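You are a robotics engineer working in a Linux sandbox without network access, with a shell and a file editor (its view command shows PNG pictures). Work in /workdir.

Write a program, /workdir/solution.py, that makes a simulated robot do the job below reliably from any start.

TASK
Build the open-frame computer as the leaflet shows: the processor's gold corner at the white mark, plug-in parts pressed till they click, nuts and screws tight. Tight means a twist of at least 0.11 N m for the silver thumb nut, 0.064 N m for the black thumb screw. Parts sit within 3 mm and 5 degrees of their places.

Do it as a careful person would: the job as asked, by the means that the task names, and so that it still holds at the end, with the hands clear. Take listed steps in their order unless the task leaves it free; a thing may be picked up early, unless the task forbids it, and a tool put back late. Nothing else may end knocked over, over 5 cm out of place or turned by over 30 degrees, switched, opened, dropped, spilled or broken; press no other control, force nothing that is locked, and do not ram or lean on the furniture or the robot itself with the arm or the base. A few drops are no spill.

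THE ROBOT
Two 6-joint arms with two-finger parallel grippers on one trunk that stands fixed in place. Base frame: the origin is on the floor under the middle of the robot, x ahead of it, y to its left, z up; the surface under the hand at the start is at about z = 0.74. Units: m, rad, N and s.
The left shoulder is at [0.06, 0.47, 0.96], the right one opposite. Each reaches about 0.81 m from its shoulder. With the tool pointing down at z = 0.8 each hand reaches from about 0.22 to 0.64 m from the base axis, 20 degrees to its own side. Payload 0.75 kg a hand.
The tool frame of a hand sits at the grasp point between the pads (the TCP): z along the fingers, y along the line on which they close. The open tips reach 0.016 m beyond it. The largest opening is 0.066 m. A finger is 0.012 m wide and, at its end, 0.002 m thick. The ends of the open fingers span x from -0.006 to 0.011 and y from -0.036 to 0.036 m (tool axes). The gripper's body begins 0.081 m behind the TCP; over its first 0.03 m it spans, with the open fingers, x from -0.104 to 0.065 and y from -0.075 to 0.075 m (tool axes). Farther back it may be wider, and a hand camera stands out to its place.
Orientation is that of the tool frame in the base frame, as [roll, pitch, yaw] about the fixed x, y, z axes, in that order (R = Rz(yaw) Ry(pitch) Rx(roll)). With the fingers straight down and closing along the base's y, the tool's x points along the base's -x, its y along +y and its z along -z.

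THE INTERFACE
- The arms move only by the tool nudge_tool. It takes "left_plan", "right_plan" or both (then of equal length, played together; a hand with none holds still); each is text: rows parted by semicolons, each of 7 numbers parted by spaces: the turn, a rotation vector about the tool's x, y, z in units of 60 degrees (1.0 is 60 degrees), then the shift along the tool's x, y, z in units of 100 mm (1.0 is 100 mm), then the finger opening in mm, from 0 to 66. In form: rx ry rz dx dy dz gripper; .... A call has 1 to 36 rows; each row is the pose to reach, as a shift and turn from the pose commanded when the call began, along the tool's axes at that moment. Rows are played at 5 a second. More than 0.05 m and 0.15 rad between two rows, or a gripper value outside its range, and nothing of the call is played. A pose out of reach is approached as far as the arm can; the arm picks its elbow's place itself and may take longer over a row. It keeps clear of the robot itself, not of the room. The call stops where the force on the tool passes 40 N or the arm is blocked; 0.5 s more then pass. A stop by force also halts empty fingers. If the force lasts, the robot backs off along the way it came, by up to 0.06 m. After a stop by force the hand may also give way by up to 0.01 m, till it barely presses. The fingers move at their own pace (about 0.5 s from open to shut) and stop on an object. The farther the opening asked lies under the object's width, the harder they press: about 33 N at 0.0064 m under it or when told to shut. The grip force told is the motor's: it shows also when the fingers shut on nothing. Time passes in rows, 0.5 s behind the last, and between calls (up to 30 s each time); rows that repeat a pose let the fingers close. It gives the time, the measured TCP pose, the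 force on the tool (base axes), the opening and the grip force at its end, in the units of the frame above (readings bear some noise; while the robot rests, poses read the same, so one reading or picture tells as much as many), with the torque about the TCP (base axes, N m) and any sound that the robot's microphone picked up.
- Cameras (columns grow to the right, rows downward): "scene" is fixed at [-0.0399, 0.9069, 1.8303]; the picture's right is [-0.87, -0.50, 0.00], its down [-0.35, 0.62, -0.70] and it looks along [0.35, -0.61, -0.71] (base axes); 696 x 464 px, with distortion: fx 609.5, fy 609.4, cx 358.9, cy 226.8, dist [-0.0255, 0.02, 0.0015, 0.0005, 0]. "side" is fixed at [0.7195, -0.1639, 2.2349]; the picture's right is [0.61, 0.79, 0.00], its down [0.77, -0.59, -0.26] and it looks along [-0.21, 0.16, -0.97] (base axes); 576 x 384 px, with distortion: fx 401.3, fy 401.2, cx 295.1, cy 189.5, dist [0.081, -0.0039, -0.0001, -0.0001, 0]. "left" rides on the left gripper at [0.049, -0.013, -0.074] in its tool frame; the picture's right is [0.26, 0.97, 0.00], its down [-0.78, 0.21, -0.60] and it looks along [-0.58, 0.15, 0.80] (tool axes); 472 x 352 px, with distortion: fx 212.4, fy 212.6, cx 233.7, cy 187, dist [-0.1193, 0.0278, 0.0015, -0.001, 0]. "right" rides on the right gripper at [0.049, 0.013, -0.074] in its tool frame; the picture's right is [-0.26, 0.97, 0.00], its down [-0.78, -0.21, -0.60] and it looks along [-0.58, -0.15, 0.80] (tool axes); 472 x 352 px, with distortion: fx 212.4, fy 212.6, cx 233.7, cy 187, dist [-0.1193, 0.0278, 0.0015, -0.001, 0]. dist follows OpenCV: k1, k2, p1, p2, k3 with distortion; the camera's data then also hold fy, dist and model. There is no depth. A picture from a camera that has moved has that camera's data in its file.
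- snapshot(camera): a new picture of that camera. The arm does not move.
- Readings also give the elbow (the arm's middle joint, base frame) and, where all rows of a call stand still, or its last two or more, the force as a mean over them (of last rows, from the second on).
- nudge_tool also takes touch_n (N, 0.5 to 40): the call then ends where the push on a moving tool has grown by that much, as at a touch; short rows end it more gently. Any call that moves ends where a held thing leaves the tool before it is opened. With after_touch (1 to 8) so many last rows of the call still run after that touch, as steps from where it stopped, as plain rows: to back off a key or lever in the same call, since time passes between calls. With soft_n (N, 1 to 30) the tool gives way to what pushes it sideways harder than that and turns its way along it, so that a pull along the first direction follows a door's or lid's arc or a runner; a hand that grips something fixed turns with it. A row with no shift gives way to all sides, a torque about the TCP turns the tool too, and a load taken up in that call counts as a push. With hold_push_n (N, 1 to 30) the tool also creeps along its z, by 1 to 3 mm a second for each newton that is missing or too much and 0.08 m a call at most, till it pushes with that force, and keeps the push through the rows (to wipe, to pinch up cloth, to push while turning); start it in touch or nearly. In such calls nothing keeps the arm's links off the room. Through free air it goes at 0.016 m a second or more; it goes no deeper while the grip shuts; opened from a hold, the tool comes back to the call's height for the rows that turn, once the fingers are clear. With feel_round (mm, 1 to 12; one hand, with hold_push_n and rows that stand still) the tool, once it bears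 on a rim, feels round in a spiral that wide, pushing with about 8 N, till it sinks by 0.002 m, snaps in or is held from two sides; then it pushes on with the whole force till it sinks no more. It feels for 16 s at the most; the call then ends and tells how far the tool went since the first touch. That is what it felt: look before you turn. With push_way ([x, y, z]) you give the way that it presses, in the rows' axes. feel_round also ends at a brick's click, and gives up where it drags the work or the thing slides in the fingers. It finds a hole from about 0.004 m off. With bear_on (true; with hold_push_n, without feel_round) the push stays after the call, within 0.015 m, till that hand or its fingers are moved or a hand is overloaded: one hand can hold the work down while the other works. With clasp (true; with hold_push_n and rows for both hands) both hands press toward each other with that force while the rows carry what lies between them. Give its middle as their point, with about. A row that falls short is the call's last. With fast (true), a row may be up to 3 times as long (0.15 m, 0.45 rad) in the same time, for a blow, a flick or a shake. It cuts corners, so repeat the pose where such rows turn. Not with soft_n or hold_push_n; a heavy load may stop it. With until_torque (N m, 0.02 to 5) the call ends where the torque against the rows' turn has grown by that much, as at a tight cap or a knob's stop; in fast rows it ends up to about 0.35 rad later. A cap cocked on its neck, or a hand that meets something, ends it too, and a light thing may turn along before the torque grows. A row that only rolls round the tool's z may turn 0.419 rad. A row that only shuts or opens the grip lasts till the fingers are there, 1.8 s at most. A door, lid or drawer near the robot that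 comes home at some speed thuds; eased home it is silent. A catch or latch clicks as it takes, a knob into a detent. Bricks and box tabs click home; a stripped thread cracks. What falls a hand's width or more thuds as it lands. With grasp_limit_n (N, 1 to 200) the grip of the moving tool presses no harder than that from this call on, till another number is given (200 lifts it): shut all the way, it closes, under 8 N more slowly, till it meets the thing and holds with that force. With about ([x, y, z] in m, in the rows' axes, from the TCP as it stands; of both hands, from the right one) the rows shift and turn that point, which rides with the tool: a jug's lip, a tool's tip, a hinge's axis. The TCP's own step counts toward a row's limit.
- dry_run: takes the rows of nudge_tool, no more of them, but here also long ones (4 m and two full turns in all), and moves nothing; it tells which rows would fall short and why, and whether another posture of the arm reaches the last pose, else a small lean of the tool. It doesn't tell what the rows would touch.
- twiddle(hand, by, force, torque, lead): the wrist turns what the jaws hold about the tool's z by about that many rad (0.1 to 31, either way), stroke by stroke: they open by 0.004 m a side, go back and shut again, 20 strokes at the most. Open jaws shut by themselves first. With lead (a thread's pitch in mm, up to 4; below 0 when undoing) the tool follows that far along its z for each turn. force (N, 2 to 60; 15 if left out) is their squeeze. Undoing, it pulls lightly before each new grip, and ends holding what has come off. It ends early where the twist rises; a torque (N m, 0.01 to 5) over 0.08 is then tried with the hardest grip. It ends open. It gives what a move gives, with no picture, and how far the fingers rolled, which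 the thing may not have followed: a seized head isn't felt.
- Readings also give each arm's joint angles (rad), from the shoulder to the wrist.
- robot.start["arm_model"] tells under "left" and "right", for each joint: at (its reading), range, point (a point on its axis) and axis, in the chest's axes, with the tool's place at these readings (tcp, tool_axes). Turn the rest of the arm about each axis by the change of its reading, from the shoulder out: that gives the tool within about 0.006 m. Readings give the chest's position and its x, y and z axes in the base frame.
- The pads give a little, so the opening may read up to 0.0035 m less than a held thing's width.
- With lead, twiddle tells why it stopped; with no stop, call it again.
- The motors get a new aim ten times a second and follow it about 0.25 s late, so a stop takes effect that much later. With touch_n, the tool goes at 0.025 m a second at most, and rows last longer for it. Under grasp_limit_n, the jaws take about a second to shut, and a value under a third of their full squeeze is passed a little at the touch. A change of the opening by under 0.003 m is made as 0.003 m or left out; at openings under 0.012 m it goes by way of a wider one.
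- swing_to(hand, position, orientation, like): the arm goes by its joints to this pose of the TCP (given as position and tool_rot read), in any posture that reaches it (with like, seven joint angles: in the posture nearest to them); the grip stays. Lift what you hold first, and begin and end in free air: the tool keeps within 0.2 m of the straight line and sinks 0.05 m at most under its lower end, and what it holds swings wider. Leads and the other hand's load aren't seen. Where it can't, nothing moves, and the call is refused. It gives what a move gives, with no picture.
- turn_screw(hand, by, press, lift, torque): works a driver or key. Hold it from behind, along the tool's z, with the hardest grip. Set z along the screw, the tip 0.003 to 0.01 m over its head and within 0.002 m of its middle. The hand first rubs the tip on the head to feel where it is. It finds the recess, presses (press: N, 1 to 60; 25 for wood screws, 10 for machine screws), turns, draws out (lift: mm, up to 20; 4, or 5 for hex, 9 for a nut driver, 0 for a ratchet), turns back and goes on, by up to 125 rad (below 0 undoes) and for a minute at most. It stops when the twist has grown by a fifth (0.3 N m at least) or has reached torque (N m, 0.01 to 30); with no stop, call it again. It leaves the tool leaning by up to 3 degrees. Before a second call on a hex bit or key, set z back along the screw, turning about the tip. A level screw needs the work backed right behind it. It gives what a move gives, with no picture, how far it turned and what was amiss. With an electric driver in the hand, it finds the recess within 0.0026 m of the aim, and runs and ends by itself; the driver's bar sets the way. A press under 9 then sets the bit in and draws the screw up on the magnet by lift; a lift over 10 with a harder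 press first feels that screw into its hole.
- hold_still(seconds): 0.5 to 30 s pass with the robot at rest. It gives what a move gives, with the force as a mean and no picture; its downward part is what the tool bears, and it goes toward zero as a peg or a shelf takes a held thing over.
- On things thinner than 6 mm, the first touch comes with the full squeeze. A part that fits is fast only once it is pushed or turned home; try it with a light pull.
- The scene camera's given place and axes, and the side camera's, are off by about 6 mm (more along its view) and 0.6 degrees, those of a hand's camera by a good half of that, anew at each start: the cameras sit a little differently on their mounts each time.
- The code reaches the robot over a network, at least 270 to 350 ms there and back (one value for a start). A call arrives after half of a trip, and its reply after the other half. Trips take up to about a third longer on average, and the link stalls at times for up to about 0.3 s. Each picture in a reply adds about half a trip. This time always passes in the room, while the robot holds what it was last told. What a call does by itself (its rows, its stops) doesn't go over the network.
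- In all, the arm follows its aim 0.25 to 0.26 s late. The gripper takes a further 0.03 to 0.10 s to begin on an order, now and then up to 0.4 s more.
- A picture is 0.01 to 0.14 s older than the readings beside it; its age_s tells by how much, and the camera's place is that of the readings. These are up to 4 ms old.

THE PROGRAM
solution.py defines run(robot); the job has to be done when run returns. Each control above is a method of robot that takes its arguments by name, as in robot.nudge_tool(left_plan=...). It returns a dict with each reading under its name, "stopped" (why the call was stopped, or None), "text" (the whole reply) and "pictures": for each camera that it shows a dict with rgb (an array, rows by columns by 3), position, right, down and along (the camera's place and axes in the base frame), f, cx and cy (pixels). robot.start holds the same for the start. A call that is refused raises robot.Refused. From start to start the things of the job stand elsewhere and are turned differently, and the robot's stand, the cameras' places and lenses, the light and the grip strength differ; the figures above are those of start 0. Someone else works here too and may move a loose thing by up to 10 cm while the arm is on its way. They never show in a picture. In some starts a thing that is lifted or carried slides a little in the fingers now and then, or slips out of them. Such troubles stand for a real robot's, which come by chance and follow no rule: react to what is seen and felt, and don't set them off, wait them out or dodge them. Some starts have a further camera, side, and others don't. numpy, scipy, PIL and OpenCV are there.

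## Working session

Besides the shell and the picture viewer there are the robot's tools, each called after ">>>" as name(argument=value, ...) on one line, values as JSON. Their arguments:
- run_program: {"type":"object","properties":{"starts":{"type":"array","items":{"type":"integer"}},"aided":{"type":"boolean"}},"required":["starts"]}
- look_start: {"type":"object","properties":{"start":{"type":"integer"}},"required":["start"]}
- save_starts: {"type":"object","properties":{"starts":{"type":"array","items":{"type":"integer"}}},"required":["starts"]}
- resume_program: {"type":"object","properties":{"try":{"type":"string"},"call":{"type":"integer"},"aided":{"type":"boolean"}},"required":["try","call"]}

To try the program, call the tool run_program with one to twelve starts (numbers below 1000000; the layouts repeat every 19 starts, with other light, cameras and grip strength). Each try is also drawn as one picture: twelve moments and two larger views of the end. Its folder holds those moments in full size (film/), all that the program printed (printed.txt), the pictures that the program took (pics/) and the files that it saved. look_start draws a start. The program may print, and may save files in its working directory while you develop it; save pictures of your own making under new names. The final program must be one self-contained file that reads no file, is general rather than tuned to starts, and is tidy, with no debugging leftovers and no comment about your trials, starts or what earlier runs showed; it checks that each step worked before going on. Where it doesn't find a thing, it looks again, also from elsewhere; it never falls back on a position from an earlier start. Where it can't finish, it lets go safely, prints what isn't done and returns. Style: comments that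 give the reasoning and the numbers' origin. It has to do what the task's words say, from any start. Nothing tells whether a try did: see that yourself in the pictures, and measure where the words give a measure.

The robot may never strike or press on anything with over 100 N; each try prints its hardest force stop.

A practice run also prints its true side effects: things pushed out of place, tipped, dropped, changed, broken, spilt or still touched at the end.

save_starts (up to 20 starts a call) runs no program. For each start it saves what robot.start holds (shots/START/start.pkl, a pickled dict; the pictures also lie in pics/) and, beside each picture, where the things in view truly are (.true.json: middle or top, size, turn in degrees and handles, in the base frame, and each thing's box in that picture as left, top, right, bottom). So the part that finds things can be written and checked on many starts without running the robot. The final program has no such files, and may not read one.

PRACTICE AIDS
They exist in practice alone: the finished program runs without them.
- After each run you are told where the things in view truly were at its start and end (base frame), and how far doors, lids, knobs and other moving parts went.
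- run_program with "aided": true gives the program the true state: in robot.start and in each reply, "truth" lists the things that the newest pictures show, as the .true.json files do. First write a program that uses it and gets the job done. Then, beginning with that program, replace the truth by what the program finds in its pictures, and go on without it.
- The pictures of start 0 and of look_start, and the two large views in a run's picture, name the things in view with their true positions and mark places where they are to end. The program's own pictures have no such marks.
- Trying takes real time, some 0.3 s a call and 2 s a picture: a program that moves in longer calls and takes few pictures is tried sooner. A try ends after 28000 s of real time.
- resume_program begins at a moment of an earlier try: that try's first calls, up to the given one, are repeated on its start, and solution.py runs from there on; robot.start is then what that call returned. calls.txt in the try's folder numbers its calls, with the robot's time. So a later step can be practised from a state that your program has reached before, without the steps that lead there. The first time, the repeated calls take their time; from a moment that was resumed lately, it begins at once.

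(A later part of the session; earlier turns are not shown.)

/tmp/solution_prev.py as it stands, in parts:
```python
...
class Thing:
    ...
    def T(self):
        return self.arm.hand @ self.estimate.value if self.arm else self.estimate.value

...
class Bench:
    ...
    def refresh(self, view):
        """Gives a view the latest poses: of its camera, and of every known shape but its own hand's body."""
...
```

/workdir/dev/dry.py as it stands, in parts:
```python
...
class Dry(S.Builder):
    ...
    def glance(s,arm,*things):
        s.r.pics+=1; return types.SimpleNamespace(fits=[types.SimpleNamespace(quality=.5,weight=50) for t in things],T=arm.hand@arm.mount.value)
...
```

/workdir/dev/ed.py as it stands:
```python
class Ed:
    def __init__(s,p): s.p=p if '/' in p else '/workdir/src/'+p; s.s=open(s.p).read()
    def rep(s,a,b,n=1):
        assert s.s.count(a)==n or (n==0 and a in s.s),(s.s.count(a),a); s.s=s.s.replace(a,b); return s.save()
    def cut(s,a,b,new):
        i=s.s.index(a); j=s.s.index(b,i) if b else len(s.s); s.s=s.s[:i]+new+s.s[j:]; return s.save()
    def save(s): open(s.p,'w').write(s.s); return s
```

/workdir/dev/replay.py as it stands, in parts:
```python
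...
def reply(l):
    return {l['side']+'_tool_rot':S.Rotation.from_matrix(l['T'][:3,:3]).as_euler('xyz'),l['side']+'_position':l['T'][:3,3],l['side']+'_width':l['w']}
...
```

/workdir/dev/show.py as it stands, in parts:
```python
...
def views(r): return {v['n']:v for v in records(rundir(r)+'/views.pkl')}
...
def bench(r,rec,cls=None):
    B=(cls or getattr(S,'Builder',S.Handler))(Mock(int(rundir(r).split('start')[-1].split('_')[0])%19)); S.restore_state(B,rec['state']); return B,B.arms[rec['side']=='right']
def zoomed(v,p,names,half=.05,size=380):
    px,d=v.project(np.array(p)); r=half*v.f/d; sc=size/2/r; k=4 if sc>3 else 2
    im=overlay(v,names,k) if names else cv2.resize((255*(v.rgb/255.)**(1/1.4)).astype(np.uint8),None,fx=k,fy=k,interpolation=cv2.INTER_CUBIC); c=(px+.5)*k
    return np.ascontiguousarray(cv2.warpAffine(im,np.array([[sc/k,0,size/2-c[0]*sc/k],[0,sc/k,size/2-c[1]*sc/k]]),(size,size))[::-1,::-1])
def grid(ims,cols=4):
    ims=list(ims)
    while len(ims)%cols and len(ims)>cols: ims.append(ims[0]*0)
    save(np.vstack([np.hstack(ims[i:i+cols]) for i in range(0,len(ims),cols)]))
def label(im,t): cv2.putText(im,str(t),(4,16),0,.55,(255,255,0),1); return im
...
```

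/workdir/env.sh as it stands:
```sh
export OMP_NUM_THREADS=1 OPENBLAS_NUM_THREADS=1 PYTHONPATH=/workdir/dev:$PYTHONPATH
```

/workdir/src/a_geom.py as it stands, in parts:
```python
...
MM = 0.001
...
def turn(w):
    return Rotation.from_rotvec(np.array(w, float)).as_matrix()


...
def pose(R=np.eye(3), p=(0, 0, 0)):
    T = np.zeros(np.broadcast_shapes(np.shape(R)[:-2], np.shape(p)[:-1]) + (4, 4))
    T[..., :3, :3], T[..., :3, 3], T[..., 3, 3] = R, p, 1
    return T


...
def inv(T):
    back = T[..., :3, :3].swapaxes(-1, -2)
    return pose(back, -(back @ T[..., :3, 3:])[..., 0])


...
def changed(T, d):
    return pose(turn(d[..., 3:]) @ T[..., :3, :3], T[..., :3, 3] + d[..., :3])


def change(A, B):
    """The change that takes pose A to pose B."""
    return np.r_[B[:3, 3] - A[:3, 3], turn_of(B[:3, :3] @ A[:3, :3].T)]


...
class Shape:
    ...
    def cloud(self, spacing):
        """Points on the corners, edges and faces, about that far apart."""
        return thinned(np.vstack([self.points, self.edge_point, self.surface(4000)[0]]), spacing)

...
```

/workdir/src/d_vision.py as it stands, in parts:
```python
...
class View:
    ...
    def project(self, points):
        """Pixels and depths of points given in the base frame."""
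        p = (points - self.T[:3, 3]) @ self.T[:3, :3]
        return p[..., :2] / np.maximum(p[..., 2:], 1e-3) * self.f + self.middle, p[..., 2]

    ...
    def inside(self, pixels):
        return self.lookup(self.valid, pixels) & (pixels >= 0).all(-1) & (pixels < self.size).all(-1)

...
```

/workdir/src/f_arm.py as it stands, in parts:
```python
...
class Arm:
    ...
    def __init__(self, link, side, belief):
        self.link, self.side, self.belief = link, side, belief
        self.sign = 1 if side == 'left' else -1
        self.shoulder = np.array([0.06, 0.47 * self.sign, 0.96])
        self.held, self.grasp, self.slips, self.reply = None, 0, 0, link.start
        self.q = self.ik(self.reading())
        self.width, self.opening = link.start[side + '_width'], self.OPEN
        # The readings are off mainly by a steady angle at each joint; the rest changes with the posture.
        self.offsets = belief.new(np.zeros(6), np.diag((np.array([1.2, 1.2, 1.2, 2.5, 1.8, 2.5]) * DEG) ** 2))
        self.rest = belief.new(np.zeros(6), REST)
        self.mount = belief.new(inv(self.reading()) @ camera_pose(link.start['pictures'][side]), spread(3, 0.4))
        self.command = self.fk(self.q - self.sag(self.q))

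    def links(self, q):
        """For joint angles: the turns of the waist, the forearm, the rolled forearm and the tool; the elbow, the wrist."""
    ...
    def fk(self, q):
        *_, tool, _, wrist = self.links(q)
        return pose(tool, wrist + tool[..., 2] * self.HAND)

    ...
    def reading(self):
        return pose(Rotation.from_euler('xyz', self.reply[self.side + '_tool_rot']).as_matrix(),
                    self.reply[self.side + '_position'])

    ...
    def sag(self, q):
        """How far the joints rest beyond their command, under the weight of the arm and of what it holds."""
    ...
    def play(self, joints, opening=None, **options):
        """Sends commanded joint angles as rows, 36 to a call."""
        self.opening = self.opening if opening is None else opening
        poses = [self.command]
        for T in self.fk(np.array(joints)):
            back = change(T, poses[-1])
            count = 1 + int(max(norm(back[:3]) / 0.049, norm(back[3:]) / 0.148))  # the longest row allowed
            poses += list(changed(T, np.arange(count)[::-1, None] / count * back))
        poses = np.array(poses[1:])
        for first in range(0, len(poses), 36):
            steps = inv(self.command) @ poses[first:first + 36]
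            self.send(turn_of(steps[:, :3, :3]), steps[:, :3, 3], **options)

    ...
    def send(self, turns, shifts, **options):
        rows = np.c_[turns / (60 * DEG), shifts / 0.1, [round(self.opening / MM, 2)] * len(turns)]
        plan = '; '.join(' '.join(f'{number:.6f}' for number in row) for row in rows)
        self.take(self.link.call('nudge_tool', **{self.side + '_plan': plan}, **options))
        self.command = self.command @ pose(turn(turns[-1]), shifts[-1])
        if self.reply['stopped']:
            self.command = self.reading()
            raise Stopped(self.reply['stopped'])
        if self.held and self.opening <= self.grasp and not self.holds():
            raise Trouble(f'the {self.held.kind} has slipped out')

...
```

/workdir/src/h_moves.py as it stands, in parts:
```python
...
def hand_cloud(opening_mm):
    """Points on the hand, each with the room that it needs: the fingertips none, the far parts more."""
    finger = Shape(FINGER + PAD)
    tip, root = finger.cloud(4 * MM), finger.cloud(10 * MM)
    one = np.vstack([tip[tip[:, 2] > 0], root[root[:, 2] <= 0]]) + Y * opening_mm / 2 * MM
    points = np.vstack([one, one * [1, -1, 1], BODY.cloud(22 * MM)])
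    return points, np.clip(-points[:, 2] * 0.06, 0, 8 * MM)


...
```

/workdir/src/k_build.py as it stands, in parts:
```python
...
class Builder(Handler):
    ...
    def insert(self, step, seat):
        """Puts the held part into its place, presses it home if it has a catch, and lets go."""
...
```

```bash
cd /workdir; . ./env.sh; cat dev/tr.py; ls runs | tail -14; for s in 97 103 111; do echo == $s; awk '/STEP memory 1/,/STEP cooler/' runs/022_start$s/log.txt | cut -c1-150 | grep -v "settle\|fits\|looked\|refit\|seek" | head -48; done
```

```text
"""tr.py RUN name [from to] : truth changes"""
import sys,pickle,glob
def records(f):
    with open(f,'rb') as h:
        while True:
            try: yield pickle.load(h)
            except EOFError: return
r=sys.argv[1]; d=glob.glob(f'/workdir/runs/*{r.split("_")[0]}_start{r.split("_")[1]}')[0]
lo,hi=(int(sys.argv[3]),int(sys.argv[4])) if len(sys.argv)>3 else (0,1e9)
last=None
for c in records(d+'/calls.pkl'):
    if not lo<=c[0]<=hi: continue
    T=[t for t in c[3].get('truth') or [] if any(w in t['name'] for w in sys.argv[2].split(','))and 'holder' not in t['name']]
    s=' | '.join(sorted({f"{t['name'][:6]} {t['centre']} {t['yaw']:.0f} {t['tilt']} {t.get('foot_top_z')}" for t in T}))
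    if s and s!=last: print(c[0],c[1][:5],s); last=s
020_start75
021_start9
022_start100
022_start102
022_start103
022_start109
022_start110
022_start111
022_start112
022_start113
022_start95
022_start96
022_start97
022_start99
== 97
109 279 STEP memory 1
109 279 LEG memory 1 left 0.597 True [-0.128 0.006 -0.992] [0.132 0.002 -0.991] [0.369 0.029 0.76] [-0.002 -0.001 1] True
112 287 confirm memory 1 0.549
123 307 shut 5.9 7
125 309 lifted 5.9 [-1.9 -0.1 0.1 2 -1.9 0.8]
129 323 over [-2 -1.1 41.8] 7.27 [-2.7 4.4 -1.2] 5.9
134 331 hover [1.5 -0.2 16.8] 0.599 [5 -6.6 -0.5] 5.9
135 335 down [0.1 -0.3 6.2] 0.309 [-1.9 2.3 1.9] 5.9
136 340 ring [0.2 -0.3 5.3] 0.242 [1.6 -2.5 4.1] 5.9
137 345 ring [0.2 -0.1 5] 0.315 [4.4 -5.2 3.3] 5.9
138 350 ring [0.2 -0.1 5] 0.198 [-3.9 4.9 1.4] 5.9
139 355 ring [0.2 0 4.8] 0.14 [5.6 -6.8 4.8] 5.9
141 355 seen [-0.3 -0.3 5.6] 0.305 [5.6 -6.8 4.8] 5.9
142 359 slid [-0.2 -0.4 5] 0.197 [-0.8 0.2 11.3] 5.9
143 361 press 6.5 [-0.3 -0.3 4.2] [0.4 0.3 14.5]
144 363   * nudge_tool None heard: snap
144 363 press 11 [-0.253 0.177 0.027] [1 -2.2 18.4]
148 370 MARK memory 1
148 370 TOOK memory 1 90.8 real 715
148 370 STEP memory 2
148 370 LEG memory 2 left 0.604 True [0.002 -0.004 -1] [0.002 0.001 -1] [0.37 0.056 0.76] [0.002 0.001 1] True
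151 383 confirm memory 2 0.464
160 399 shut 5.9 7
162 401 lifted 5.9 [-1.8 1.4 -0.9 0.4 -2.8 0.6]
166 409 over [-4.9 -3 42.9] 5.6 [-2.8 3.1 0.4] 5.9
171 417 hover [-1.8 0.1 18.5] 0.716 [-1.3 1.1 -0.3] 5.9
175 426 down [0.2 -1.6 8.9] 0.507 [-2.4 2 5.3] 5.9
176 431 ring [-2.5 3.8 5.4] 0.668 [-5.8 8.5 0.9] 5.9
177 436 ring [-0.1 1 4.6] 0.54 [1.6 -2.7 4.4] 5.9
178 441 ring [-0.2 0.9 4.5] 0.511 [-1.5 3.2 3.1] 5.9
179 446 ring [-0.1 0.9 4.4] 0.591 [-1.6 2.4 2.2] 5.9
181 446 seen [-0.4 1.3 4.8] 1.02 [-1.6 2.4 2.2] 5.9
182 450 slid [-0.4 1.2 4.8] 0.269 [-6.8 9.3 7.6] 5.9
183 452 press 6.5 [-0.3 1.3 4.7] [-2.9 3.6 13.2]
184 454 press 11 [-0.3 0.9 3.2] [-1 3.1 20.5]
185 456 press 15.5 [-0.3 0.7 2.7] [1.6 0.9 25.7]
186 459 press 20 [-0.2 1.1 2] [-1.4 3.1 31.5]
187 461 press 24.5 [-0.7 1.2 -2.3] [0.7 -0.5 34]
190 463 home? [0.4 0.7 2.7] 0.97 [-0.9 2.3 -2] 5.9
194 469 let go [-0 4.2 3.7] 6.5
194 469    truth memory module 469 [0.36 0.029 0.779] 90 3 [0.76 0.799]
194 469    truth memory module 469 [0.36 0.056 0.783] -90 1 [0.763 0.803]
194 469    truth memory holder 469 [0.412 0.271 0.754] -90 0 [0.74 0.768]
194 469    truth memory holder 469 [0.412 0.271 0.754] -90 0 [0.74 0.768]
194 469 TROUBLE memory 2 the memory does not sit in its place
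208 504 again 0.69/0.82 0.70/0.81 0.69/0.80
211 515 to press [0 -0 2.1] 1.63
217 528 press 6.5 [-0.1 -0 2.4] [1.6 -1.7 12.8]
== 103
396 1174 STEP memory 1
396 1174 LEG memory 1 left 0.556 True [-0.125 0.005 -0.992] [-0.13 0.001 -0.992] [0.356 0.08 0.76] [0 0.002 1] True
399 1184 confirm memory 1 0.549
407 1198 shut 6.2 7
409 1200 lifted 6.2 [-0.5 0.3 0.4 1.3 -0.5 0.9]
413 1209 over [-2.9 -4.5 40] 4.26 [1.8 -3.3 -0.1] 6.2
418 1219 hover [-1.5 0.4 18.9] 0.197 [2.6 -2.9 -2.7] 6.2
419 1222 down [0.3 0.4 5.8] 0.245 [3.4 -4.2 3.3] 6.2
420 1227 ring [0.1 1.5 4.6] 0.225 [-3.4 2.9 -2] 6.2
421 1232 ring [0 1.4 4.6] 0.156 [-2.3 3.3 -1] 6.2
422 1237 ring [-0.2 1.8 4.9] 0.356 [-4.4 6.2 -2.8] 6.2
423 1242 ring [-0.1 1.2 4] 0.418 [-1.2 1.9 0.4] 6.2
425 1242 seen [0.6 1 4.8] 0.604 [-1.2 1.9 0.4] 6.2
426 1246 slid [0.7 1 4.2] 0.307 [-3.2 3.7 5] 6.2
427 1249 press 6.5 [0.3 1.4 3.3] [0.9 -0.7 11.1]
428 1251 press 11 [0.2 1.4 3] [2.4 -2 18.5]
429 1253 press 15.5 [0.4 1 2.4] [6.2 -7.5 25.9]
430 1255 press 20 [0.2 0.9 1.8] [4.1 -4.6 30.5]
431 1258 press 24.5 [-1.1 1.1 -5.7] [3.3 -4.4 30.6]
434 1260 home? [-0.9 1.2 0.5] 2.06 [3.3 -5.2 -2.3] 6.2
438 1265 let go [0.6 -0.1 3] 2.22
438 1265    truth memory module 1.27e+03 [0.36 0.081 0.783] -89 1 [0.763 0.804]
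438 1265    truth memory module 1.27e+03 [0.362 0.232 0.765] -90 0 [0.746 0.785]
438 1265    truth memory holder 1.27e+03 [0.412 0.32 0.754] -90 0 [0.74 0.768]
438 1265    truth memory holder 1.27e+03 [0.412 0.32 0.754] -90 0 [0.74 0.768]
441 1277 to press [0.4 0.2 2.9] 1.67
447 1289 press 6.5 [-1.5 -1.4 2.9] [0.3 -2.9 14.3]
448 1291 press 11 [-1.5 -0.3 2.9] [-2.1 4.1 19.7]
449 1294 press 15.5 [-1.5 0.7 2.4] [1.2 -2 29.9]
450 1296 press 20 [-1.6 1.7 1.9] [-0.1 -0.3 36.2]
454 1301 to press [0.5 0.5 1.7] 6.78
454 1301 TROUBLE memory 1 the memory does not sit in its place
462 1316 again 0.72/1.35 0.73/1.40 0.72/1.24
462 1316 LEG memory 1 left 0.543 True [0.022 -0.152 -0.988] [0 0.002 -1] [0.355 0.081 0.76] [0 0.002 1] True
464 1326 confirm memory 1 0.528
473 1343 shut 6.2 7
475 1345 lifted 6.2 [-1.9 -0 -1.3 2.3 -0.2 0.2]
479 1353 over [-1.8 -2.9 39.7] 1.22 [0.7 -2.1 0.1] 6.2
484 1360 hover [-1.4 -0.2 16.3] 0.00999 [-1.9 2.7 -1.5] 6.2
485 1365 down [-0.1 -0.9 3.9] 0.0429 [-0.6 -0.8 1.1] 6.2
487 1365 seen [-0.3 -1 3.9] 0.649 [-0.6 -0.8 1.1] 6.2
488 1369 slid [-0.4 -1.3 2.2] 0.149 [-0.6 1.5 6.3] 6.2
489 1371 press 6.5 [-0.5 -1 1.4] [-3.2 5.3 9.8]
490 1373   * nudge_tool None heard: snap
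490 1373 press 11 [-0.5 -0.5 -3.1] [3.3 -3.1 13.2]
494 1380 MARK memory 1
494 1380 TOOK memory 1 206 real 1.98e+03
494 1380 STEP memory 2
== 111
126 286 STEP memory 1
126 286 LEG memory 1 left 0.547 True [-0.123 -0.013 -0.992] [-0.13 0.001 -0.991] [0.359 0.083 0.76] [0 0.002 1] True
129 296 confirm memory 1 0.576
135 307 shut 6 7
137 309 lifted 6 [-1 -0.4 1 2.7 -1.5 1]
141 319 over [-2.5 -1.2 41.1] 5.1 [-3.1 2.2 0.3] 6
145 326 hover [-0.1 -1.1 16.7] 0.627 [-0.5 0.3 -3.3] 6
146 330 down [0.2 -2.1 7.4] 0.556 [-2.8 3 2.2] 6
147 335 ring [0.4 0.5 4.5] 0.274 [-1.6 1 -1] 6
148 340 ring [-1.3 2.5 3.2] 0.287 [-1.2 2.7 -0.1] 6
150 340 seen [-1.3 2.9 0] 0.82 [-1.2 2.7 -0.1] 6
154 347 hover [0.4 -0.9 18.2] 0.629 [-0.6 2.6 -1.8] 6
155 351 down [0.5 0.9 5.1] 0.126 [-2.5 3 0.4] 6
156 356 ring [0.8 0.9 5] 0.167 [-3.1 -0.4 2.9] 6
157 361 ring [-1.5 1.9 1.4] 0.567 [-1.7 1.8 -1.3] 6
159 361 seen [-1.5 1.8 0.1] 0.725 [-1.7 1.8 -1.3] 6
160 365 slid [0.3 1.5 -1.8] 0.319 [3.1 -2.4 0.9] 6
161 367 press 6.5 [0.3 1.3 -2.2] [3 -4 5.8]
162 369 press 11 [0.2 1.2 -2.6] [5.3 -4.9 13.4]
163 371 press 15.5 [0.1 1.4 -2.8] [1.2 -2.2 19.2]
164 374 press 20 [0.2 1.3 -3.1] [4.8 -5.8 27.9]
165 376 press 24.5 [-0.9 1.6 -9.9] [-0.6 -0.7 25.5]
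168 378 home? [-1.5 1.1 -5.3] 1.78 [2 -2.1 -3.4] 6
172 383 let go [0.3 0 -3] 1.37
172 383    truth memory module 383 [0.36 0.08 0.784] -89 4 [0.763 0.805]
172 383    truth memory module 383 [0.374 0.227 0.765] -84 0 [0.746 0.785]
172 383    truth memory holder 383 [0.415 0.319 0.754] -84 0 [0.74 0.768]
172 383    truth memory holder 383 [0.415 0.319 0.754] -84 0 [0.74 0.768]
175 396 to press [-1 -0.2 -1.5] 5.59
181 408 press 6.5 [-0.7 -4.1 5.5] [-0.4 -2.1 15.5]
182 410 press 11 [-0.5 -3.5 4.8] [-1.8 0.8 23.9]
183 412 press 15.5 [-0.5 -2.3 4.5] [0 0.8 30.1]
184 414   * nudge_tool stopped in row 6 (left hand): the force on the tool passed its limit at 42 N (the readings are from after the stop); the comman
187 417 to press [-0.1 0.4 1.7] 7.6
187 417 TROUBLE memory 1 the memory does not sit in its place
195 431 again 0.70/1.11 0.70/1.11 0.69/1.06
197 438 to press [0.3 0.3 2.1] 7.22
197 438 TROUBLE memory 1 the memory does not sit in its place
205 453 again 0.83/1.24 0.84/1.25 0.83/1.22
207 460 to press [0.3 0.3 2.2] 7.09
207 460 TROUBLE memory 1 the memory does not sit in its place
215 473 again 0.69/1.06 0.69/1.05 0.69/1.05
217 480 to press [0.2 0.4 2.3] 7.04
217 480 TROUBLE memory 1 the memory does not sit in its place
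225 494 again 0.68/1.06 0.69/1.06 0.69/1.10
227 502 to press [0.2 0.3 2.3] 7.04
227 502 TROUBLE memory 1 the memory does not sit in its place
235 516 again 0.69/1.22 0.69/1.23 0.69/1.18
```

```bash
cd /workdir; . ./env.sh; cp -r src /workdir/dev/src_bak_022; cat > /tmp/e1.py <<'EOF'
import sys; sys.path.insert(0,'/workdir/dev')
from ed import Ed
e=Ed('f_arm.py')
e.rep("""        self.command = self.fk(self.q - self.sag(self.q))

    def links""","""        self.command, self.bias = self.fk(self.q - self.sag(self.q)), np.zeros(6)

    def links""")
e.rep("""        poses = np.array(poses[1:])
        for first in range(0, len(poses), 36):
            steps = inv(self.command) @ poses[first:first + 36]
""","""        poses = changed(np.array(poses[1:]), -self.bias)
        for first in range(0, len(poses), 36):
            steps = inv(changed(self.command, -self.bias)) @ poses[first:first + 36]
""")
e.rep("""        self.command = self.command @ pose(turn(turns[-1]), shifts[-1])
        if self.reply['stopped']:
            self.command = self.reading()
""","""        self.command = changed(changed(self.command, -self.bias) @ pose(turn(turns[-1]), shifts[-1]), self.bias)
        if self.reply['stopped']:
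            # After a stop the rows count from the reading, but the motors go on aiming above it by the sag.
            self.command = self.fk(self.q - self.sag(self.q))
            self.bias = change(self.reading(), self.command)
""")
e=Ed('h_moves.py')
e.rep("tip, root = finger.cloud(4 * MM), finger.cloud(10 * MM)","tip, root = finger.cloud(2.2 * MM), finger.cloud(8 * MM)")
EOF
python3 /tmp/e1.py; grep -n "def changed" -A12 src/a_geom.py; grep -n "def change(" -A8 src/a_geom.py; grep -n "def cloud" -A22 src/a_geom.py; python3 dev/tr.py 22_113 nut 150 260 | head; awk '$1>=180 && $1<=330' runs/022_start113/log.txt | cut -c1-190 | grep "marks\|STEP\|TROUBLE" | head -20
```

```text
94:def changed(T, d):
95-    return pose(turn(d[..., 3:]) @ T[..., :3, :3], T[..., :3, 3] + d[..., :3])
96-
97-
98-def change(A, B):
99-    """The change that takes pose A to pose B."""
100-    return np.r_[B[:3, 3] - A[:3, 3], turn_of(B[:3, :3] @ A[:3, :3].T)]
101-
102-
103-def lever(r):
104-    """Carries a small change to a point that lies r away on the same rigid body."""
105-    A = np.eye(6)
106-    A[:3, 3:] = [[0, r[2], -r[1]], [-r[2], 0, r[0]], [r[1], -r[0], 0]]
98:def change(A, B):
99-    """The change that takes pose A to pose B."""
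100-    return np.r_[B[:3, 3] - A[:3, 3], turn_of(B[:3, :3] @ A[:3, :3].T)]
101-
102-
103-def lever(r):
104-    """Carries a small change to a point that lies r away on the same rigid body."""
105-    A = np.eye(6)
106-    A[:3, 3:] = [[0, r[2], -r[1]], [-r[2], 0, r[0]], [r[1], -r[0], 0]]
275:    def cloud(self, spacing):
276-        """Points on the corners, edges and faces, about that far apart."""
277-        return thinned(np.vstack([self.points, self.edge_point, self.surface(4000)[0]]), spacing)
278-
279-    def cast(self, eye, rays):
280-        """First hits of rays from one point: which rays hit, how far along, the solid and the normal."""
281-        rays = rays.astype(np.float32)
282-        with np.errstate(divide='ignore', invalid='ignore'):
283-            enter, leave = np.float32(0), np.float32(np.inf)
284-            for a in range(3):
285-                t0, t1 = ((end[:, a] - eye[a]).astype(np.float32) / rays[:, a, None] for end in (self.low, self.high))
286-                enter, leave = np.maximum(enter, np.minimum(t0, t1)), np.minimum(leave, np.maximum(t0, t1))
287-            i, k = np.nonzero(enter <= leave)
288-            slope = np.einsum('nfd,nd->nf', self.planes[k, :, :3], rays[i])
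289-            t = -(self.planes[..., :3] @ eye + self.planes[..., 3]).astype(np.float32)[k] / slope
290-        entries = np.where(slope < 0, t, -np.inf)
291-        enter, leave = entries.max(1), np.where(slope >= 0, t, np.inf).min(1)
292-        hits = np.nonzero((enter <= leave) & (enter > 0))[0]
293-        hits = hits[np.lexsort((enter[hits], i[hits]))]
294-        hits = hits[np.unique(i[hits], return_index=True)[1]]
295-        return i[hits], enter[hits], k[hits], self.planes[k[hits], entries[hits].argmax(1), :3]
150 nudge silver [0.236, -0.12, 0.749] 3 90 [0.736, 0.761] | silver [0.239, -0.177, 0.753] 43 0 [0.746, 0.76]
184 nudge silver [0.19, -0.115, 0.749] -11 90 [0.738, 0.76] | silver [0.239, -0.177, 0.753] 43 0 [0.746, 0.76]
194 nudge silver [0.19, -0.115, 0.749] -11 90 [0.738, 0.76] | silver [0.239, -0.178, 0.754] 47 2 [0.746, 0.761]
195 nudge silver [0.19, -0.115, 0.749] -11 90 [0.738, 0.76] | silver [0.24, -0.177, 0.774] 47 1 [0.766, 0.781]
197 nudge silver [0.19, -0.115, 0.749] -11 90 [0.738, 0.76] | silver [0.305, -0.007, 0.811] -62 2 [0.803, 0.818]
198 nudge silver [0.19, -0.115, 0.749] -11 90 [0.738, 0.76] | silver [0.305, -0.007, 0.811] -62 2 [0.804, 0.818]
201 nudge silver [0.19, -0.115, 0.749] -11 90 [0.738, 0.76] | silver [0.306, -0.007, 0.793] -63 2 [0.785, 0.8]
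203 nudge silver [0.19, -0.115, 0.749] -11 90 [0.738, 0.76] | silver [0.304, -0.007, 0.786] -63 2 [0.778, 0.793]
205 nudge silver [0.19, -0.115, 0.749] -11 90 [0.738, 0.76] | silver [0.304, -0.007, 0.786] -62 3 [0.778, 0.794]
207 nudge silver [0.19, -0.115, 0.749] -11 90 [0.738, 0.76] | silver [0.305, -0.006, 0.781] -61 0 [0.774, 0.788]
183 428 marks s0.63@235,-302 n0.50@244,-176 s0.47@250,-184 s0.43@309,-241 s0.42@265,-347 s0.41@232,-260 n0.29@229,-257 n0.20@241,-126 n0.05@232,-282
278 693 STEP nut 2
284 707 marks s0.51@233,-305 s0.45@234,-257 s0.39@264,-351 s0.37@312,-239 n0.27@228,-260 s0.21@266,-341 n0.17@228,-303 n0.04@195,-114 n-0.01@231,-272
308 778 marks s0.74@237,-259 s0.69@237,-304 n0.38@228,-303 s0.35@265,-347 s0.30@322,-239 s0.26@269,-320 n0.25@229,-258 n0.18@353,-354 n-0.01@269,-143
```

```bash
cd /workdir; . ./env.sh; cat dev/show.py; sed -n 250,356p src/d_vision.py
```

```text
"""show.py RUN n,n,n [names] [half] : pictures of a run with the fitted models"""
from replay import *
from mock import Mock
import os
S=build.load('z'); _c=os.getcwd(); os.chdir('/tmp'); exec(open('/workdir/dev/wrap.py').read(),S.__dict__); os.chdir(_c)
import replay; replay.S=S
def records(f):
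    with open(f,'rb') as h:
        while True:
            try: yield pickle.load(h)
            except EOFError: return
def rundir(r): return r if os.path.isdir(r) else glob.glob(f'/workdir/runs/*{r.split("_")[0]}_start{r.split("_")[1]}')[0]
def views(r): return {v['n']:v for v in records(rundir(r)+'/views.pkl')}
def calls(r): return {c[0]:c for c in records(rundir(r)+'/calls.pkl')}
def bench(r,rec,cls=None):
    B=(cls or getattr(S,'Builder',S.Handler))(Mock(int(rundir(r).split('start')[-1].split('_')[0])%19)); S.restore_state(B,rec['state']); return B,B.arms[rec['side']=='right']
def zoomed(v,p,names,half=.05,size=380):
    px,d=v.project(np.array(p)); r=half*v.f/d; sc=size/2/r; k=4 if sc>3 else 2
    im=overlay(v,names,k) if names else cv2.resize((255*(v.rgb/255.)**(1/1.4)).astype(np.uint8),None,fx=k,fy=k,interpolation=cv2.INTER_CUBIC); c=(px+.5)*k
    return np.ascontiguousarray(cv2.warpAffine(im,np.array([[sc/k,0,size/2-c[0]*sc/k],[0,sc/k,size/2-c[1]*sc/k]]),(size,size))[::-1,::-1])
def grid(ims,cols=4):
    ims=list(ims)
    while len(ims)%cols and len(ims)>cols: ims.append(ims[0]*0)
    save(np.vstack([np.hstack(ims[i:i+cols]) for i in range(0,len(ims),cols)]))
def label(im,t): cv2.putText(im,str(t),(4,16),0,.55,(255,255,0),1); return im
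def truths(r,name):
    for n,c in calls(r).items():
        for t in c[3].get('truth') or []:
            if name in t['name']: yield n,t['centre'],t['yaw'],t['tilt']
if __name__=='__main__':
    ims=[]; names=sys.argv[2].split(','); half=float(sys.argv[3])/1000
    for spec in sys.argv[1].split('+'):
        r,ns=spec.split(':'); V=views(r)
        for n in (min(V,key=lambda k:abs(k-int(x))) for x in ns.split(",")):
            B,arm=bench(r,V[n]); B.link.robot.snapshot=lambda camera:{'pictures':{camera:V[n]['pic']}}
            th=[B.things[k] for k in names]; v=B.refresh(B.glance(arm,*[t for t in th if t.found]))
            nm=[k for k in names if k in v.scene] if len(sys.argv)<5 else []
            ims.append(label(zoomed(v,S.apply(th[0].T,th[0].part.shape.centre),nm,half) if half else np.ascontiguousarray(overlay(v,nm or [arm.side+' fingers'],1)[::-1,::-1][40:-40,40:-40]),f'{r} {n}'))
    grid(ims,4 if half else 3)
    def enlarged(self, cells):
        return cv2.resize(cells, tuple(map(int, self.view.size)), interpolation=cv2.INTER_NEAREST)

    @staticmethod
    def likeness(material, colours):
        """Log density of colours on a material. Shade makes it darker, and the darker, the greyer it reads."""
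        mean, (bright, hue) = COLOUR[material], SCATTER[material]
        light = colours[..., 0] - mean[0]
        vivid = np.maximum(1 - 12 * np.exp(-colours[..., :1]), 0.2) / (1 - 12 * np.exp(-mean[0]))
        off = (light / np.where(light < 0, 2 * bright, bright)) ** 2
        off += (((colours[..., 1:] - mean[1:] * vivid) / [hue, 1.4 * hue]) ** 2).sum(-1)
        return -3.5 * np.log1p(off / 5) - np.log(33 * bright * hue ** 2)

    def gain(self, material):
        if material not in self.gains:
            # Metal may mirror what lies round it, so it is never ruled out for looking like its background.
            gain = np.maximum(self.likeness(material, self.image), self.anything - 3.5) - self.known
            self.gains[material] = np.clip(gain, -0.7 if SHINY[material] else -3, 3).astype(np.float32)
        return self.gains[material]

    def at(self, points, materials):
        """The gains at points (..., n, 3) of these materials, the points' depths, and which of them are in sight."""
        p = ((points - self.T[:3, 3]) @ self.T[:3, :3]).astype(np.float32)
        depth = np.maximum(p[..., 2], 0.02)
        u, v = (np.clip(p[..., a] / depth * self.view.f + self.view.middle[a] + 0.5, 0, self.view.size[a] - 1).astype(int)
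                for a in (0, 1))
        gains = np.empty_like(depth)
        for m in np.unique(materials):
            gains[..., materials == m] = self.gain(m)[v[..., materials == m], u[..., materials == m]]
        return gains, depth, depth < self.depth[v, u] + 0.012

    def score(self, shape, poses):
        """For each pose: the summed gain over the pixels that the shape covers, and their number."""
        points, normals, materials, area, ways, visible = shape.samples
        eye = apply(inv(poses), self.T[:3, 3])
        gains, depth, seen = self.at(apply(poses, points), materials)
        facing = np.maximum(eye @ normals.T - (points * normals).sum(1), 0)
        pixels = facing * area * self.view.f ** 2 / depth ** 3 * seen * visible[((eye - shape.centre) @ ways.T).argmax(1)]
        return (gains * pixels).sum(1), pixels.sum(1)


def resting(shape, R, xy, lift):
    """Poses with these turns, the shape's middle over xy and its lowest point this high above the table."""
    middle = R @ shape.centre
    return pose(R, np.c_[xy - middle[:, :2], TABLE + lift - (R[:, 2] @ shape.outline.T).min(1)])


def apart(part, poses, T):
    """How far (in its radii) a part in each of these poses is from pose T, given its symmetry."""
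    shape = part.shape
    marks = shape.centre + shape.radius * (np.array([Z, -Z]) if part.round else np.vstack([np.eye(3), -np.eye(3)]))
    gaps = apply(poses, marks)[..., None, :, :] - apply(T @ part.likes, marks)
    return np.linalg.norm(gaps, axis=-1).max(-1).min(-1) / shape.radius


def distinct(part, poses, count):
    """The first few poses that differ clearly from those before them."""
    kept, free = [], np.ones(len(poses), bool)
    while free.any() and len(kept) < count:
        kept.append(free.argmax())
        free &= apart(part, poses, poses[kept[-1]]) > 0.45
    return kept


def seeds(shape, evidence, region, count):
    """Places in region ((x, y) to (x, y)) where a shape's colours gather, seen at about the height of its middle."""
    step = max(2 * MM, shape.radius / 12)
    grid = np.stack(np.meshgrid(*(np.arange(a, b, step) for a, b in zip(*region))), -1)
    points = np.insert(grid, 2, TABLE + 4 * MM + (shape.high.max(0) - shape.low.min(0)).min() / 2, axis=2)[..., None, :]
    materials = np.unique(shape.samples[2])
    heat, sights = 0, 1
    for e in evidence:
        gains, _, seen = e.at(np.repeat(points, len(materials), 2), materials)
        heat, sights = heat + gains.max(2) * seen[..., 0], sights + seen[..., 0]
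    # A patch that is much larger than the thing, like the floor beyond the table, is no sign of it.
    heat, size = heat / sights, shape.radius / step
    heat = cv2.GaussianBlur(heat, (0, 0), 0.3 * size) - 0.7 * np.maximum(cv2.GaussianBlur(heat, (0, 0), 1.2 * size), 0)
    peaks = heat >= cv2.dilate(heat, np.ones((int(size) | 1,) * 2))
    return grid[peaks][np.argsort(-heat[peaks])[:count]]


def search(part, evidence, seed, count, yaws, level=0):
    """The likeliest poses of a part near a seed, with their scores. It may also lie on something that is level high."""
    shape = part.shape

    def merit(poses):
        # Near views count by the area seen, not by their many pixels.
        return sum(e.score(shape, poses)[0] * (norm(poses[0, :3, 3] - e.T[:3, 3]) / e.view.f) ** 2
                   for e in evidence) / (np.pi * shape.radius ** 2)

    turns = np.array([rz(yaw) @ aligning(up, Z) for up in part.rests
                      for yaw in (yaws[:1] if part.round and abs(up[2]) > 0.99 else yaws)])
    R = np.tile(turns, (1 + 500 // len(turns), 1, 1))
    xy = seed + RANDOM.normal(size=(len(R), 2)) * 0.2 * shape.radius
    lift = (RANDOM.uniform(0, 6 * MM, len(R)) + level * (RANDOM.random(len(R)) < 0.6)) * part.loose
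    # Each of the best climbs by ever smaller random steps, while the field narrows.
    for size, climbers in ((1, 4), (0.8, 3), (0.6, 2), (0.45, 2), (0.3, 1), (0.2, 1), (0.12, 1), (0, 1)):
        poses = resting(shape, R, xy, lift)
        scores = merit(poses)
        order = np.argsort(-scores)
        order = order[distinct(part, poses[order], climbers * count)]
        k = np.repeat(order, 90 // (climbers + 2))
        noise = RANDOM.normal(size=(len(k), 6)) * size * (np.diff(k, prepend=-1) == 0)[:, None]
        R = turn(noise[:, :3] * [0.1 * part.loose, 0.1 * part.loose, 0.15]) @ R[k]
        xy = xy[k] + noise[:, 3:5] * 0.15 * shape.radius
        lift = np.clip(lift[k] + noise[:, 5] * 0.1 * shape.radius * part.loose, 0, level + max(8 * MM, 0.1 * shape.radius))
    return [(scores[k], poses[k]) for k in order]
```

```bash
cd /workdir; . ./env.sh; cat > /tmp/v1.py <<'EOF'
import sys; sys.path.insert(0,'/workdir/dev')
from show import *
V=views('22_113'); ims=[]
for n in sorted(V):
    if 278<n<310:
        B,arm=bench('22_113',V[n]); B.link.robot.snapshot=lambda camera:{'pictures':{camera:V[n]['pic']}}
        v=B.refresh(B.glance(arm)); p=np.array([.19,-.115,.749]); px,d=v.project(p)
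        print(n,px.round(),d.round(3),v.inside(px[None])[0],v.T[:3,3].round(3))
        if v.inside(px[None])[0] and d<.3: ims.append(label(zoomed(v,p,[],.05),n))
grid(ims[:8])
EOF
cd dev; python3 /tmp/v1.py
```

```text
280 [670. 153.] 0.141 False [ 0.25 -0.34  0.94]
282 [354. 253.] 0.268 True [ 0.29 -0.31  0.92]
284 [272. 249.] 0.211 True [ 0.27 -0.09  0.94]
286 [114. 250.] 0.169 True [ 0.29 -0.26  0.87]
288 [259. 275.] 0.24 True [ 0.31 -0.31  0.85]
290 [589.  -2.] 0.083 False [ 0.22 -0.22  0.88]
292 [ 282. -414.] 0.051 False [ 0.27 -0.2   0.87]
294 [561.  26.] 0.096 False [ 0.2  -0.24  0.88]
296 [757. -19.] 0.078 False [ 0.2  -0.28  0.88]
298 [145. 267.] 0.218 True [ 0.31 -0.32  0.85]
300 [ 69. 264.] 0.171 True [ 0.3  -0.3   0.87]
302 [210. 278.] 0.262 True [ 0.3  -0.35  0.85]
304 [638.  20.] 0.103 False [ 0.2  -0.3   0.88]
306 [ 529. -156.] 0.111 False [ 0.27 -0.29  0.94]
308 [375. 140.] 0.213 True [ 0.29 -0.27  0.92]
```

View /tmp/a.png

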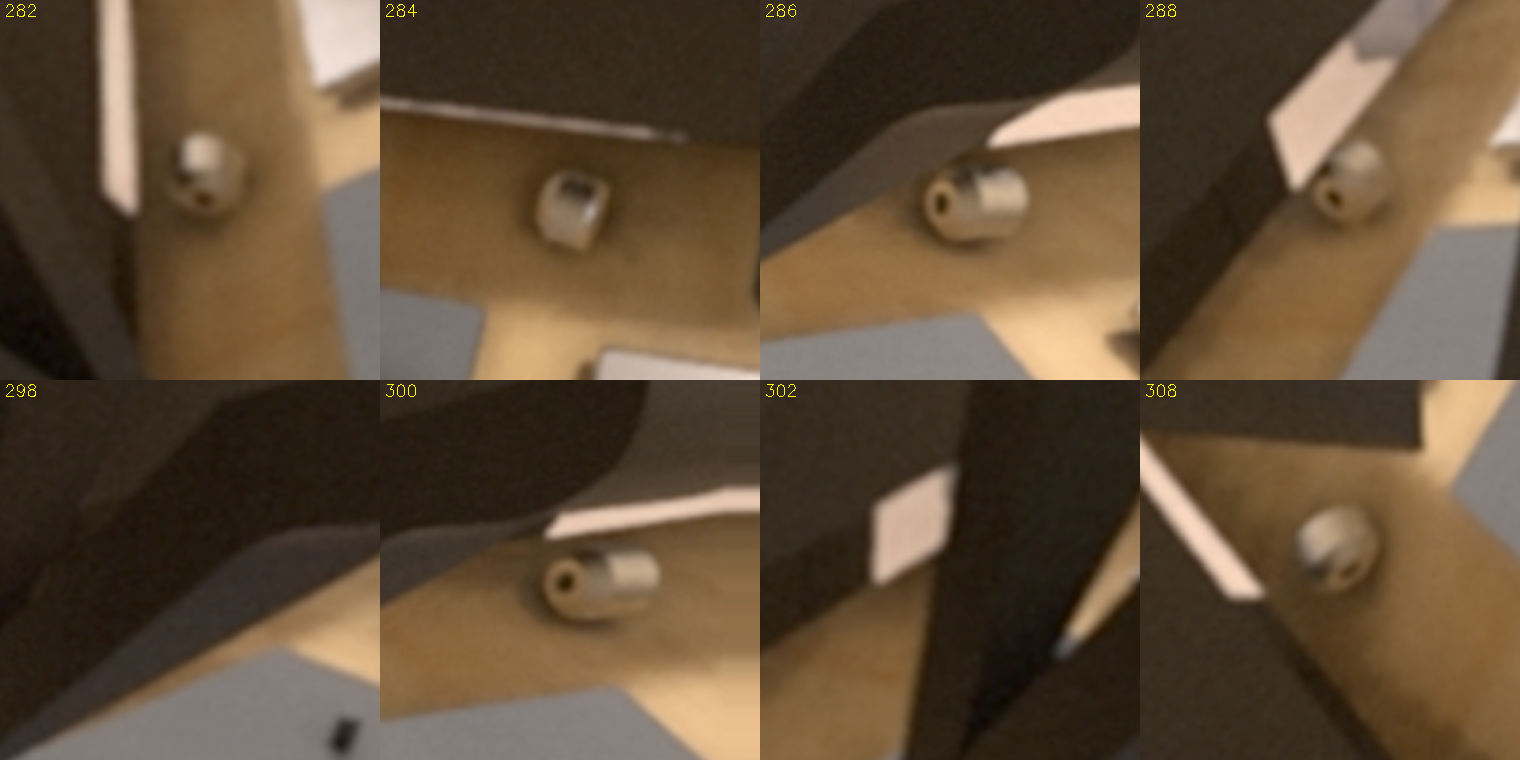

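```bash
cd /workdir; . ./env.sh; cat > /tmp/v2.py <<'EOF'
import sys; sys.path.insert(0,'/workdir/dev')
from show import *
V=views('22_113'); ims=[]
for n in (282,284,288,300):
    B,arm=bench('22_113',V[n]); B.link.robot.snapshot=lambda camera:{'pictures':{camera:V[n]['pic']}}
    v=B.refresh(B.glance(arm))
    im=np.ascontiguousarray((255*(v.rgb/255.)**(1/1.8)).astype(np.uint8))
    im=cv2.resize(im,None,fx=1.4,fy=1.4,interpolation=cv2.INTER_CUBIC)
    for (x,z),c in (((.188,.832),(255,0,0)),((.188,.74),(0,255,0)),((.168,.74),(0,255,255)),((.188,.80),(255,0,255))):
        P=np.c_[np.full(200,x),np.linspace(-.6,.3,200),np.full(200,z)]; px,d=v.project(P)
        for p,dd in zip(px,d):
            if dd>.03 and abs(p).max()<3000: cv2.circle(im,tuple(int(a) for a in (p+.5)*1.4),1,c,-1)
    ims.append(label(np.ascontiguousarray(im[::-1,::-1][40:-40,40:-40]),n))
grid(ims,2)
EOF
cd dev; python3 /tmp/v2.py
```

```text
(no output)
```

View /tmp/a.png

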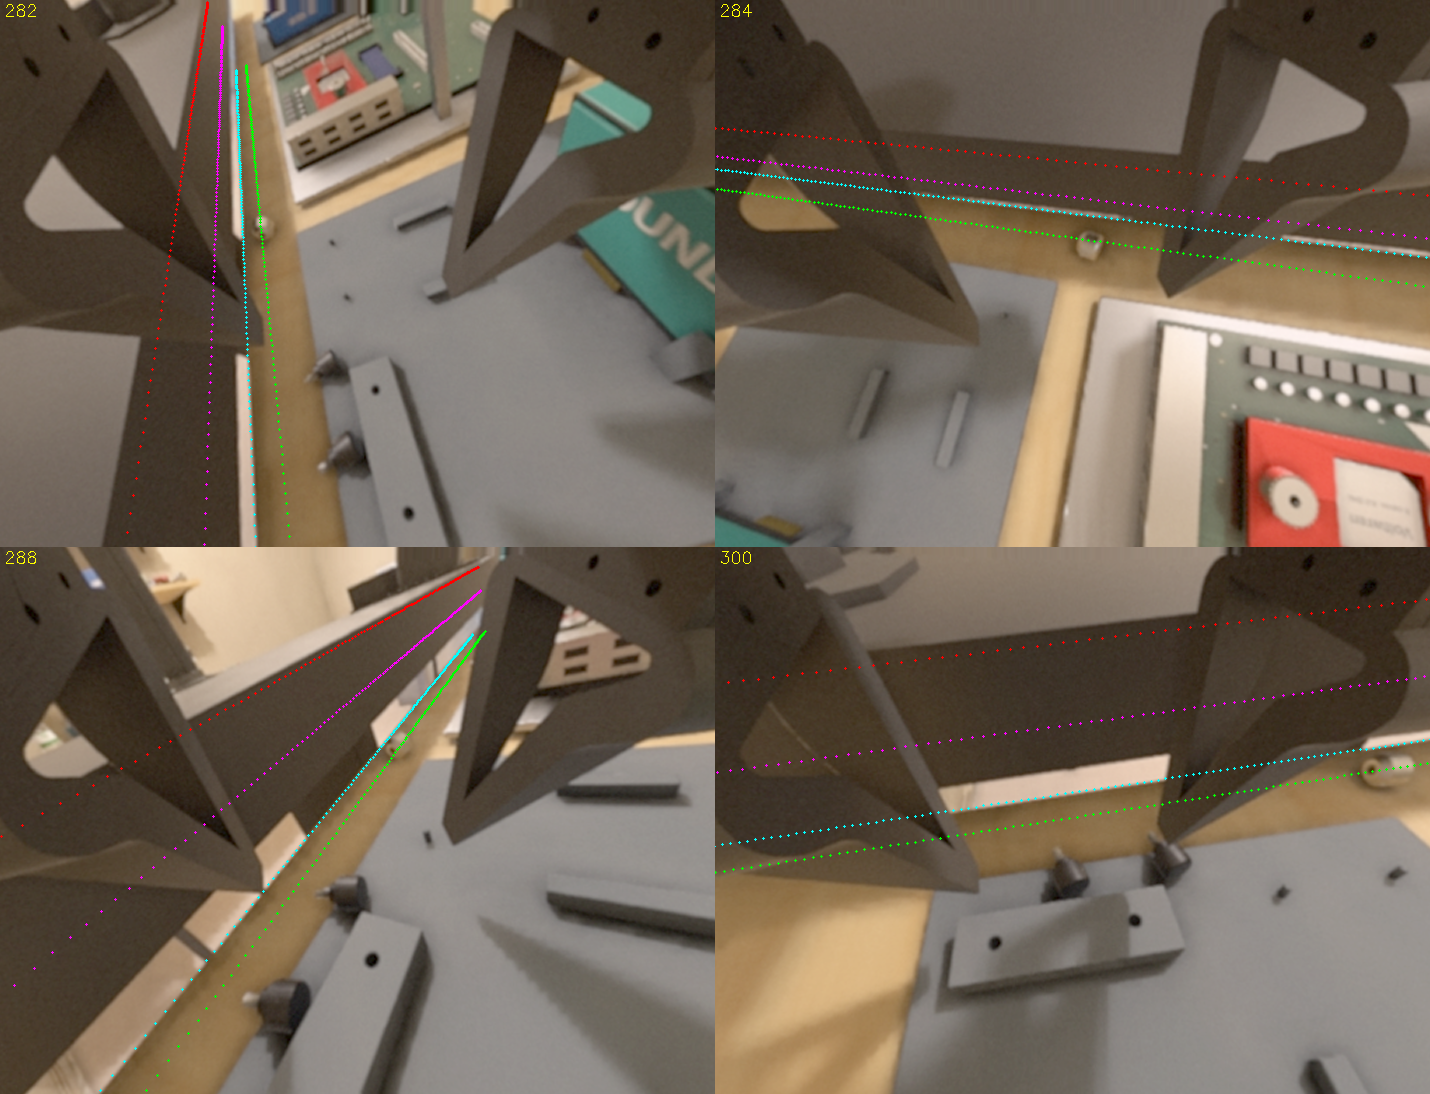

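```bash
cd /workdir; . ./env.sh; cat > /tmp/v3.py <<'EOF'
import sys; sys.path.insert(0,'/workdir/dev')
from show import *
V=views('22_113'); ims=[]
for n in (282,284,286,288,300,302):
    B,arm=bench('22_113',V[n]); B.link.robot.snapshot=lambda camera:{'pictures':{camera:V[n]['pic']}}
    v=B.refresh(B.glance(arm))
    im=np.ascontiguousarray((255*(v.rgb/255.)**(1/2.2)).astype(np.uint8))
    y,z=np.meshgrid(np.arange(-.48,.02,.001),np.arange(.88,.74,-.0005))
    px,d=v.project(np.dstack([0*y+.18,y,z])); o=cv2.remap(im,np.float32(px),None,cv2.INTER_LINEAR)
    for k in range(0,280,20): cv2.line(o,(0,k),(500,k),(255,0,0) if k%40==0 else (0,160,0),1) if 0 else None; cv2.putText(o,'%d'%(880-k/2),(0,k+4),0,.35,(255,255,0),1); o[k,30::6]=(255,0,0)
    ims.append(label(o,'      %d %s'%(n,v.T[:3,3].round(3))))
grid(ims,3)
EOF
cd dev; python3 /tmp/v3.py
```

```text
(no output)
```

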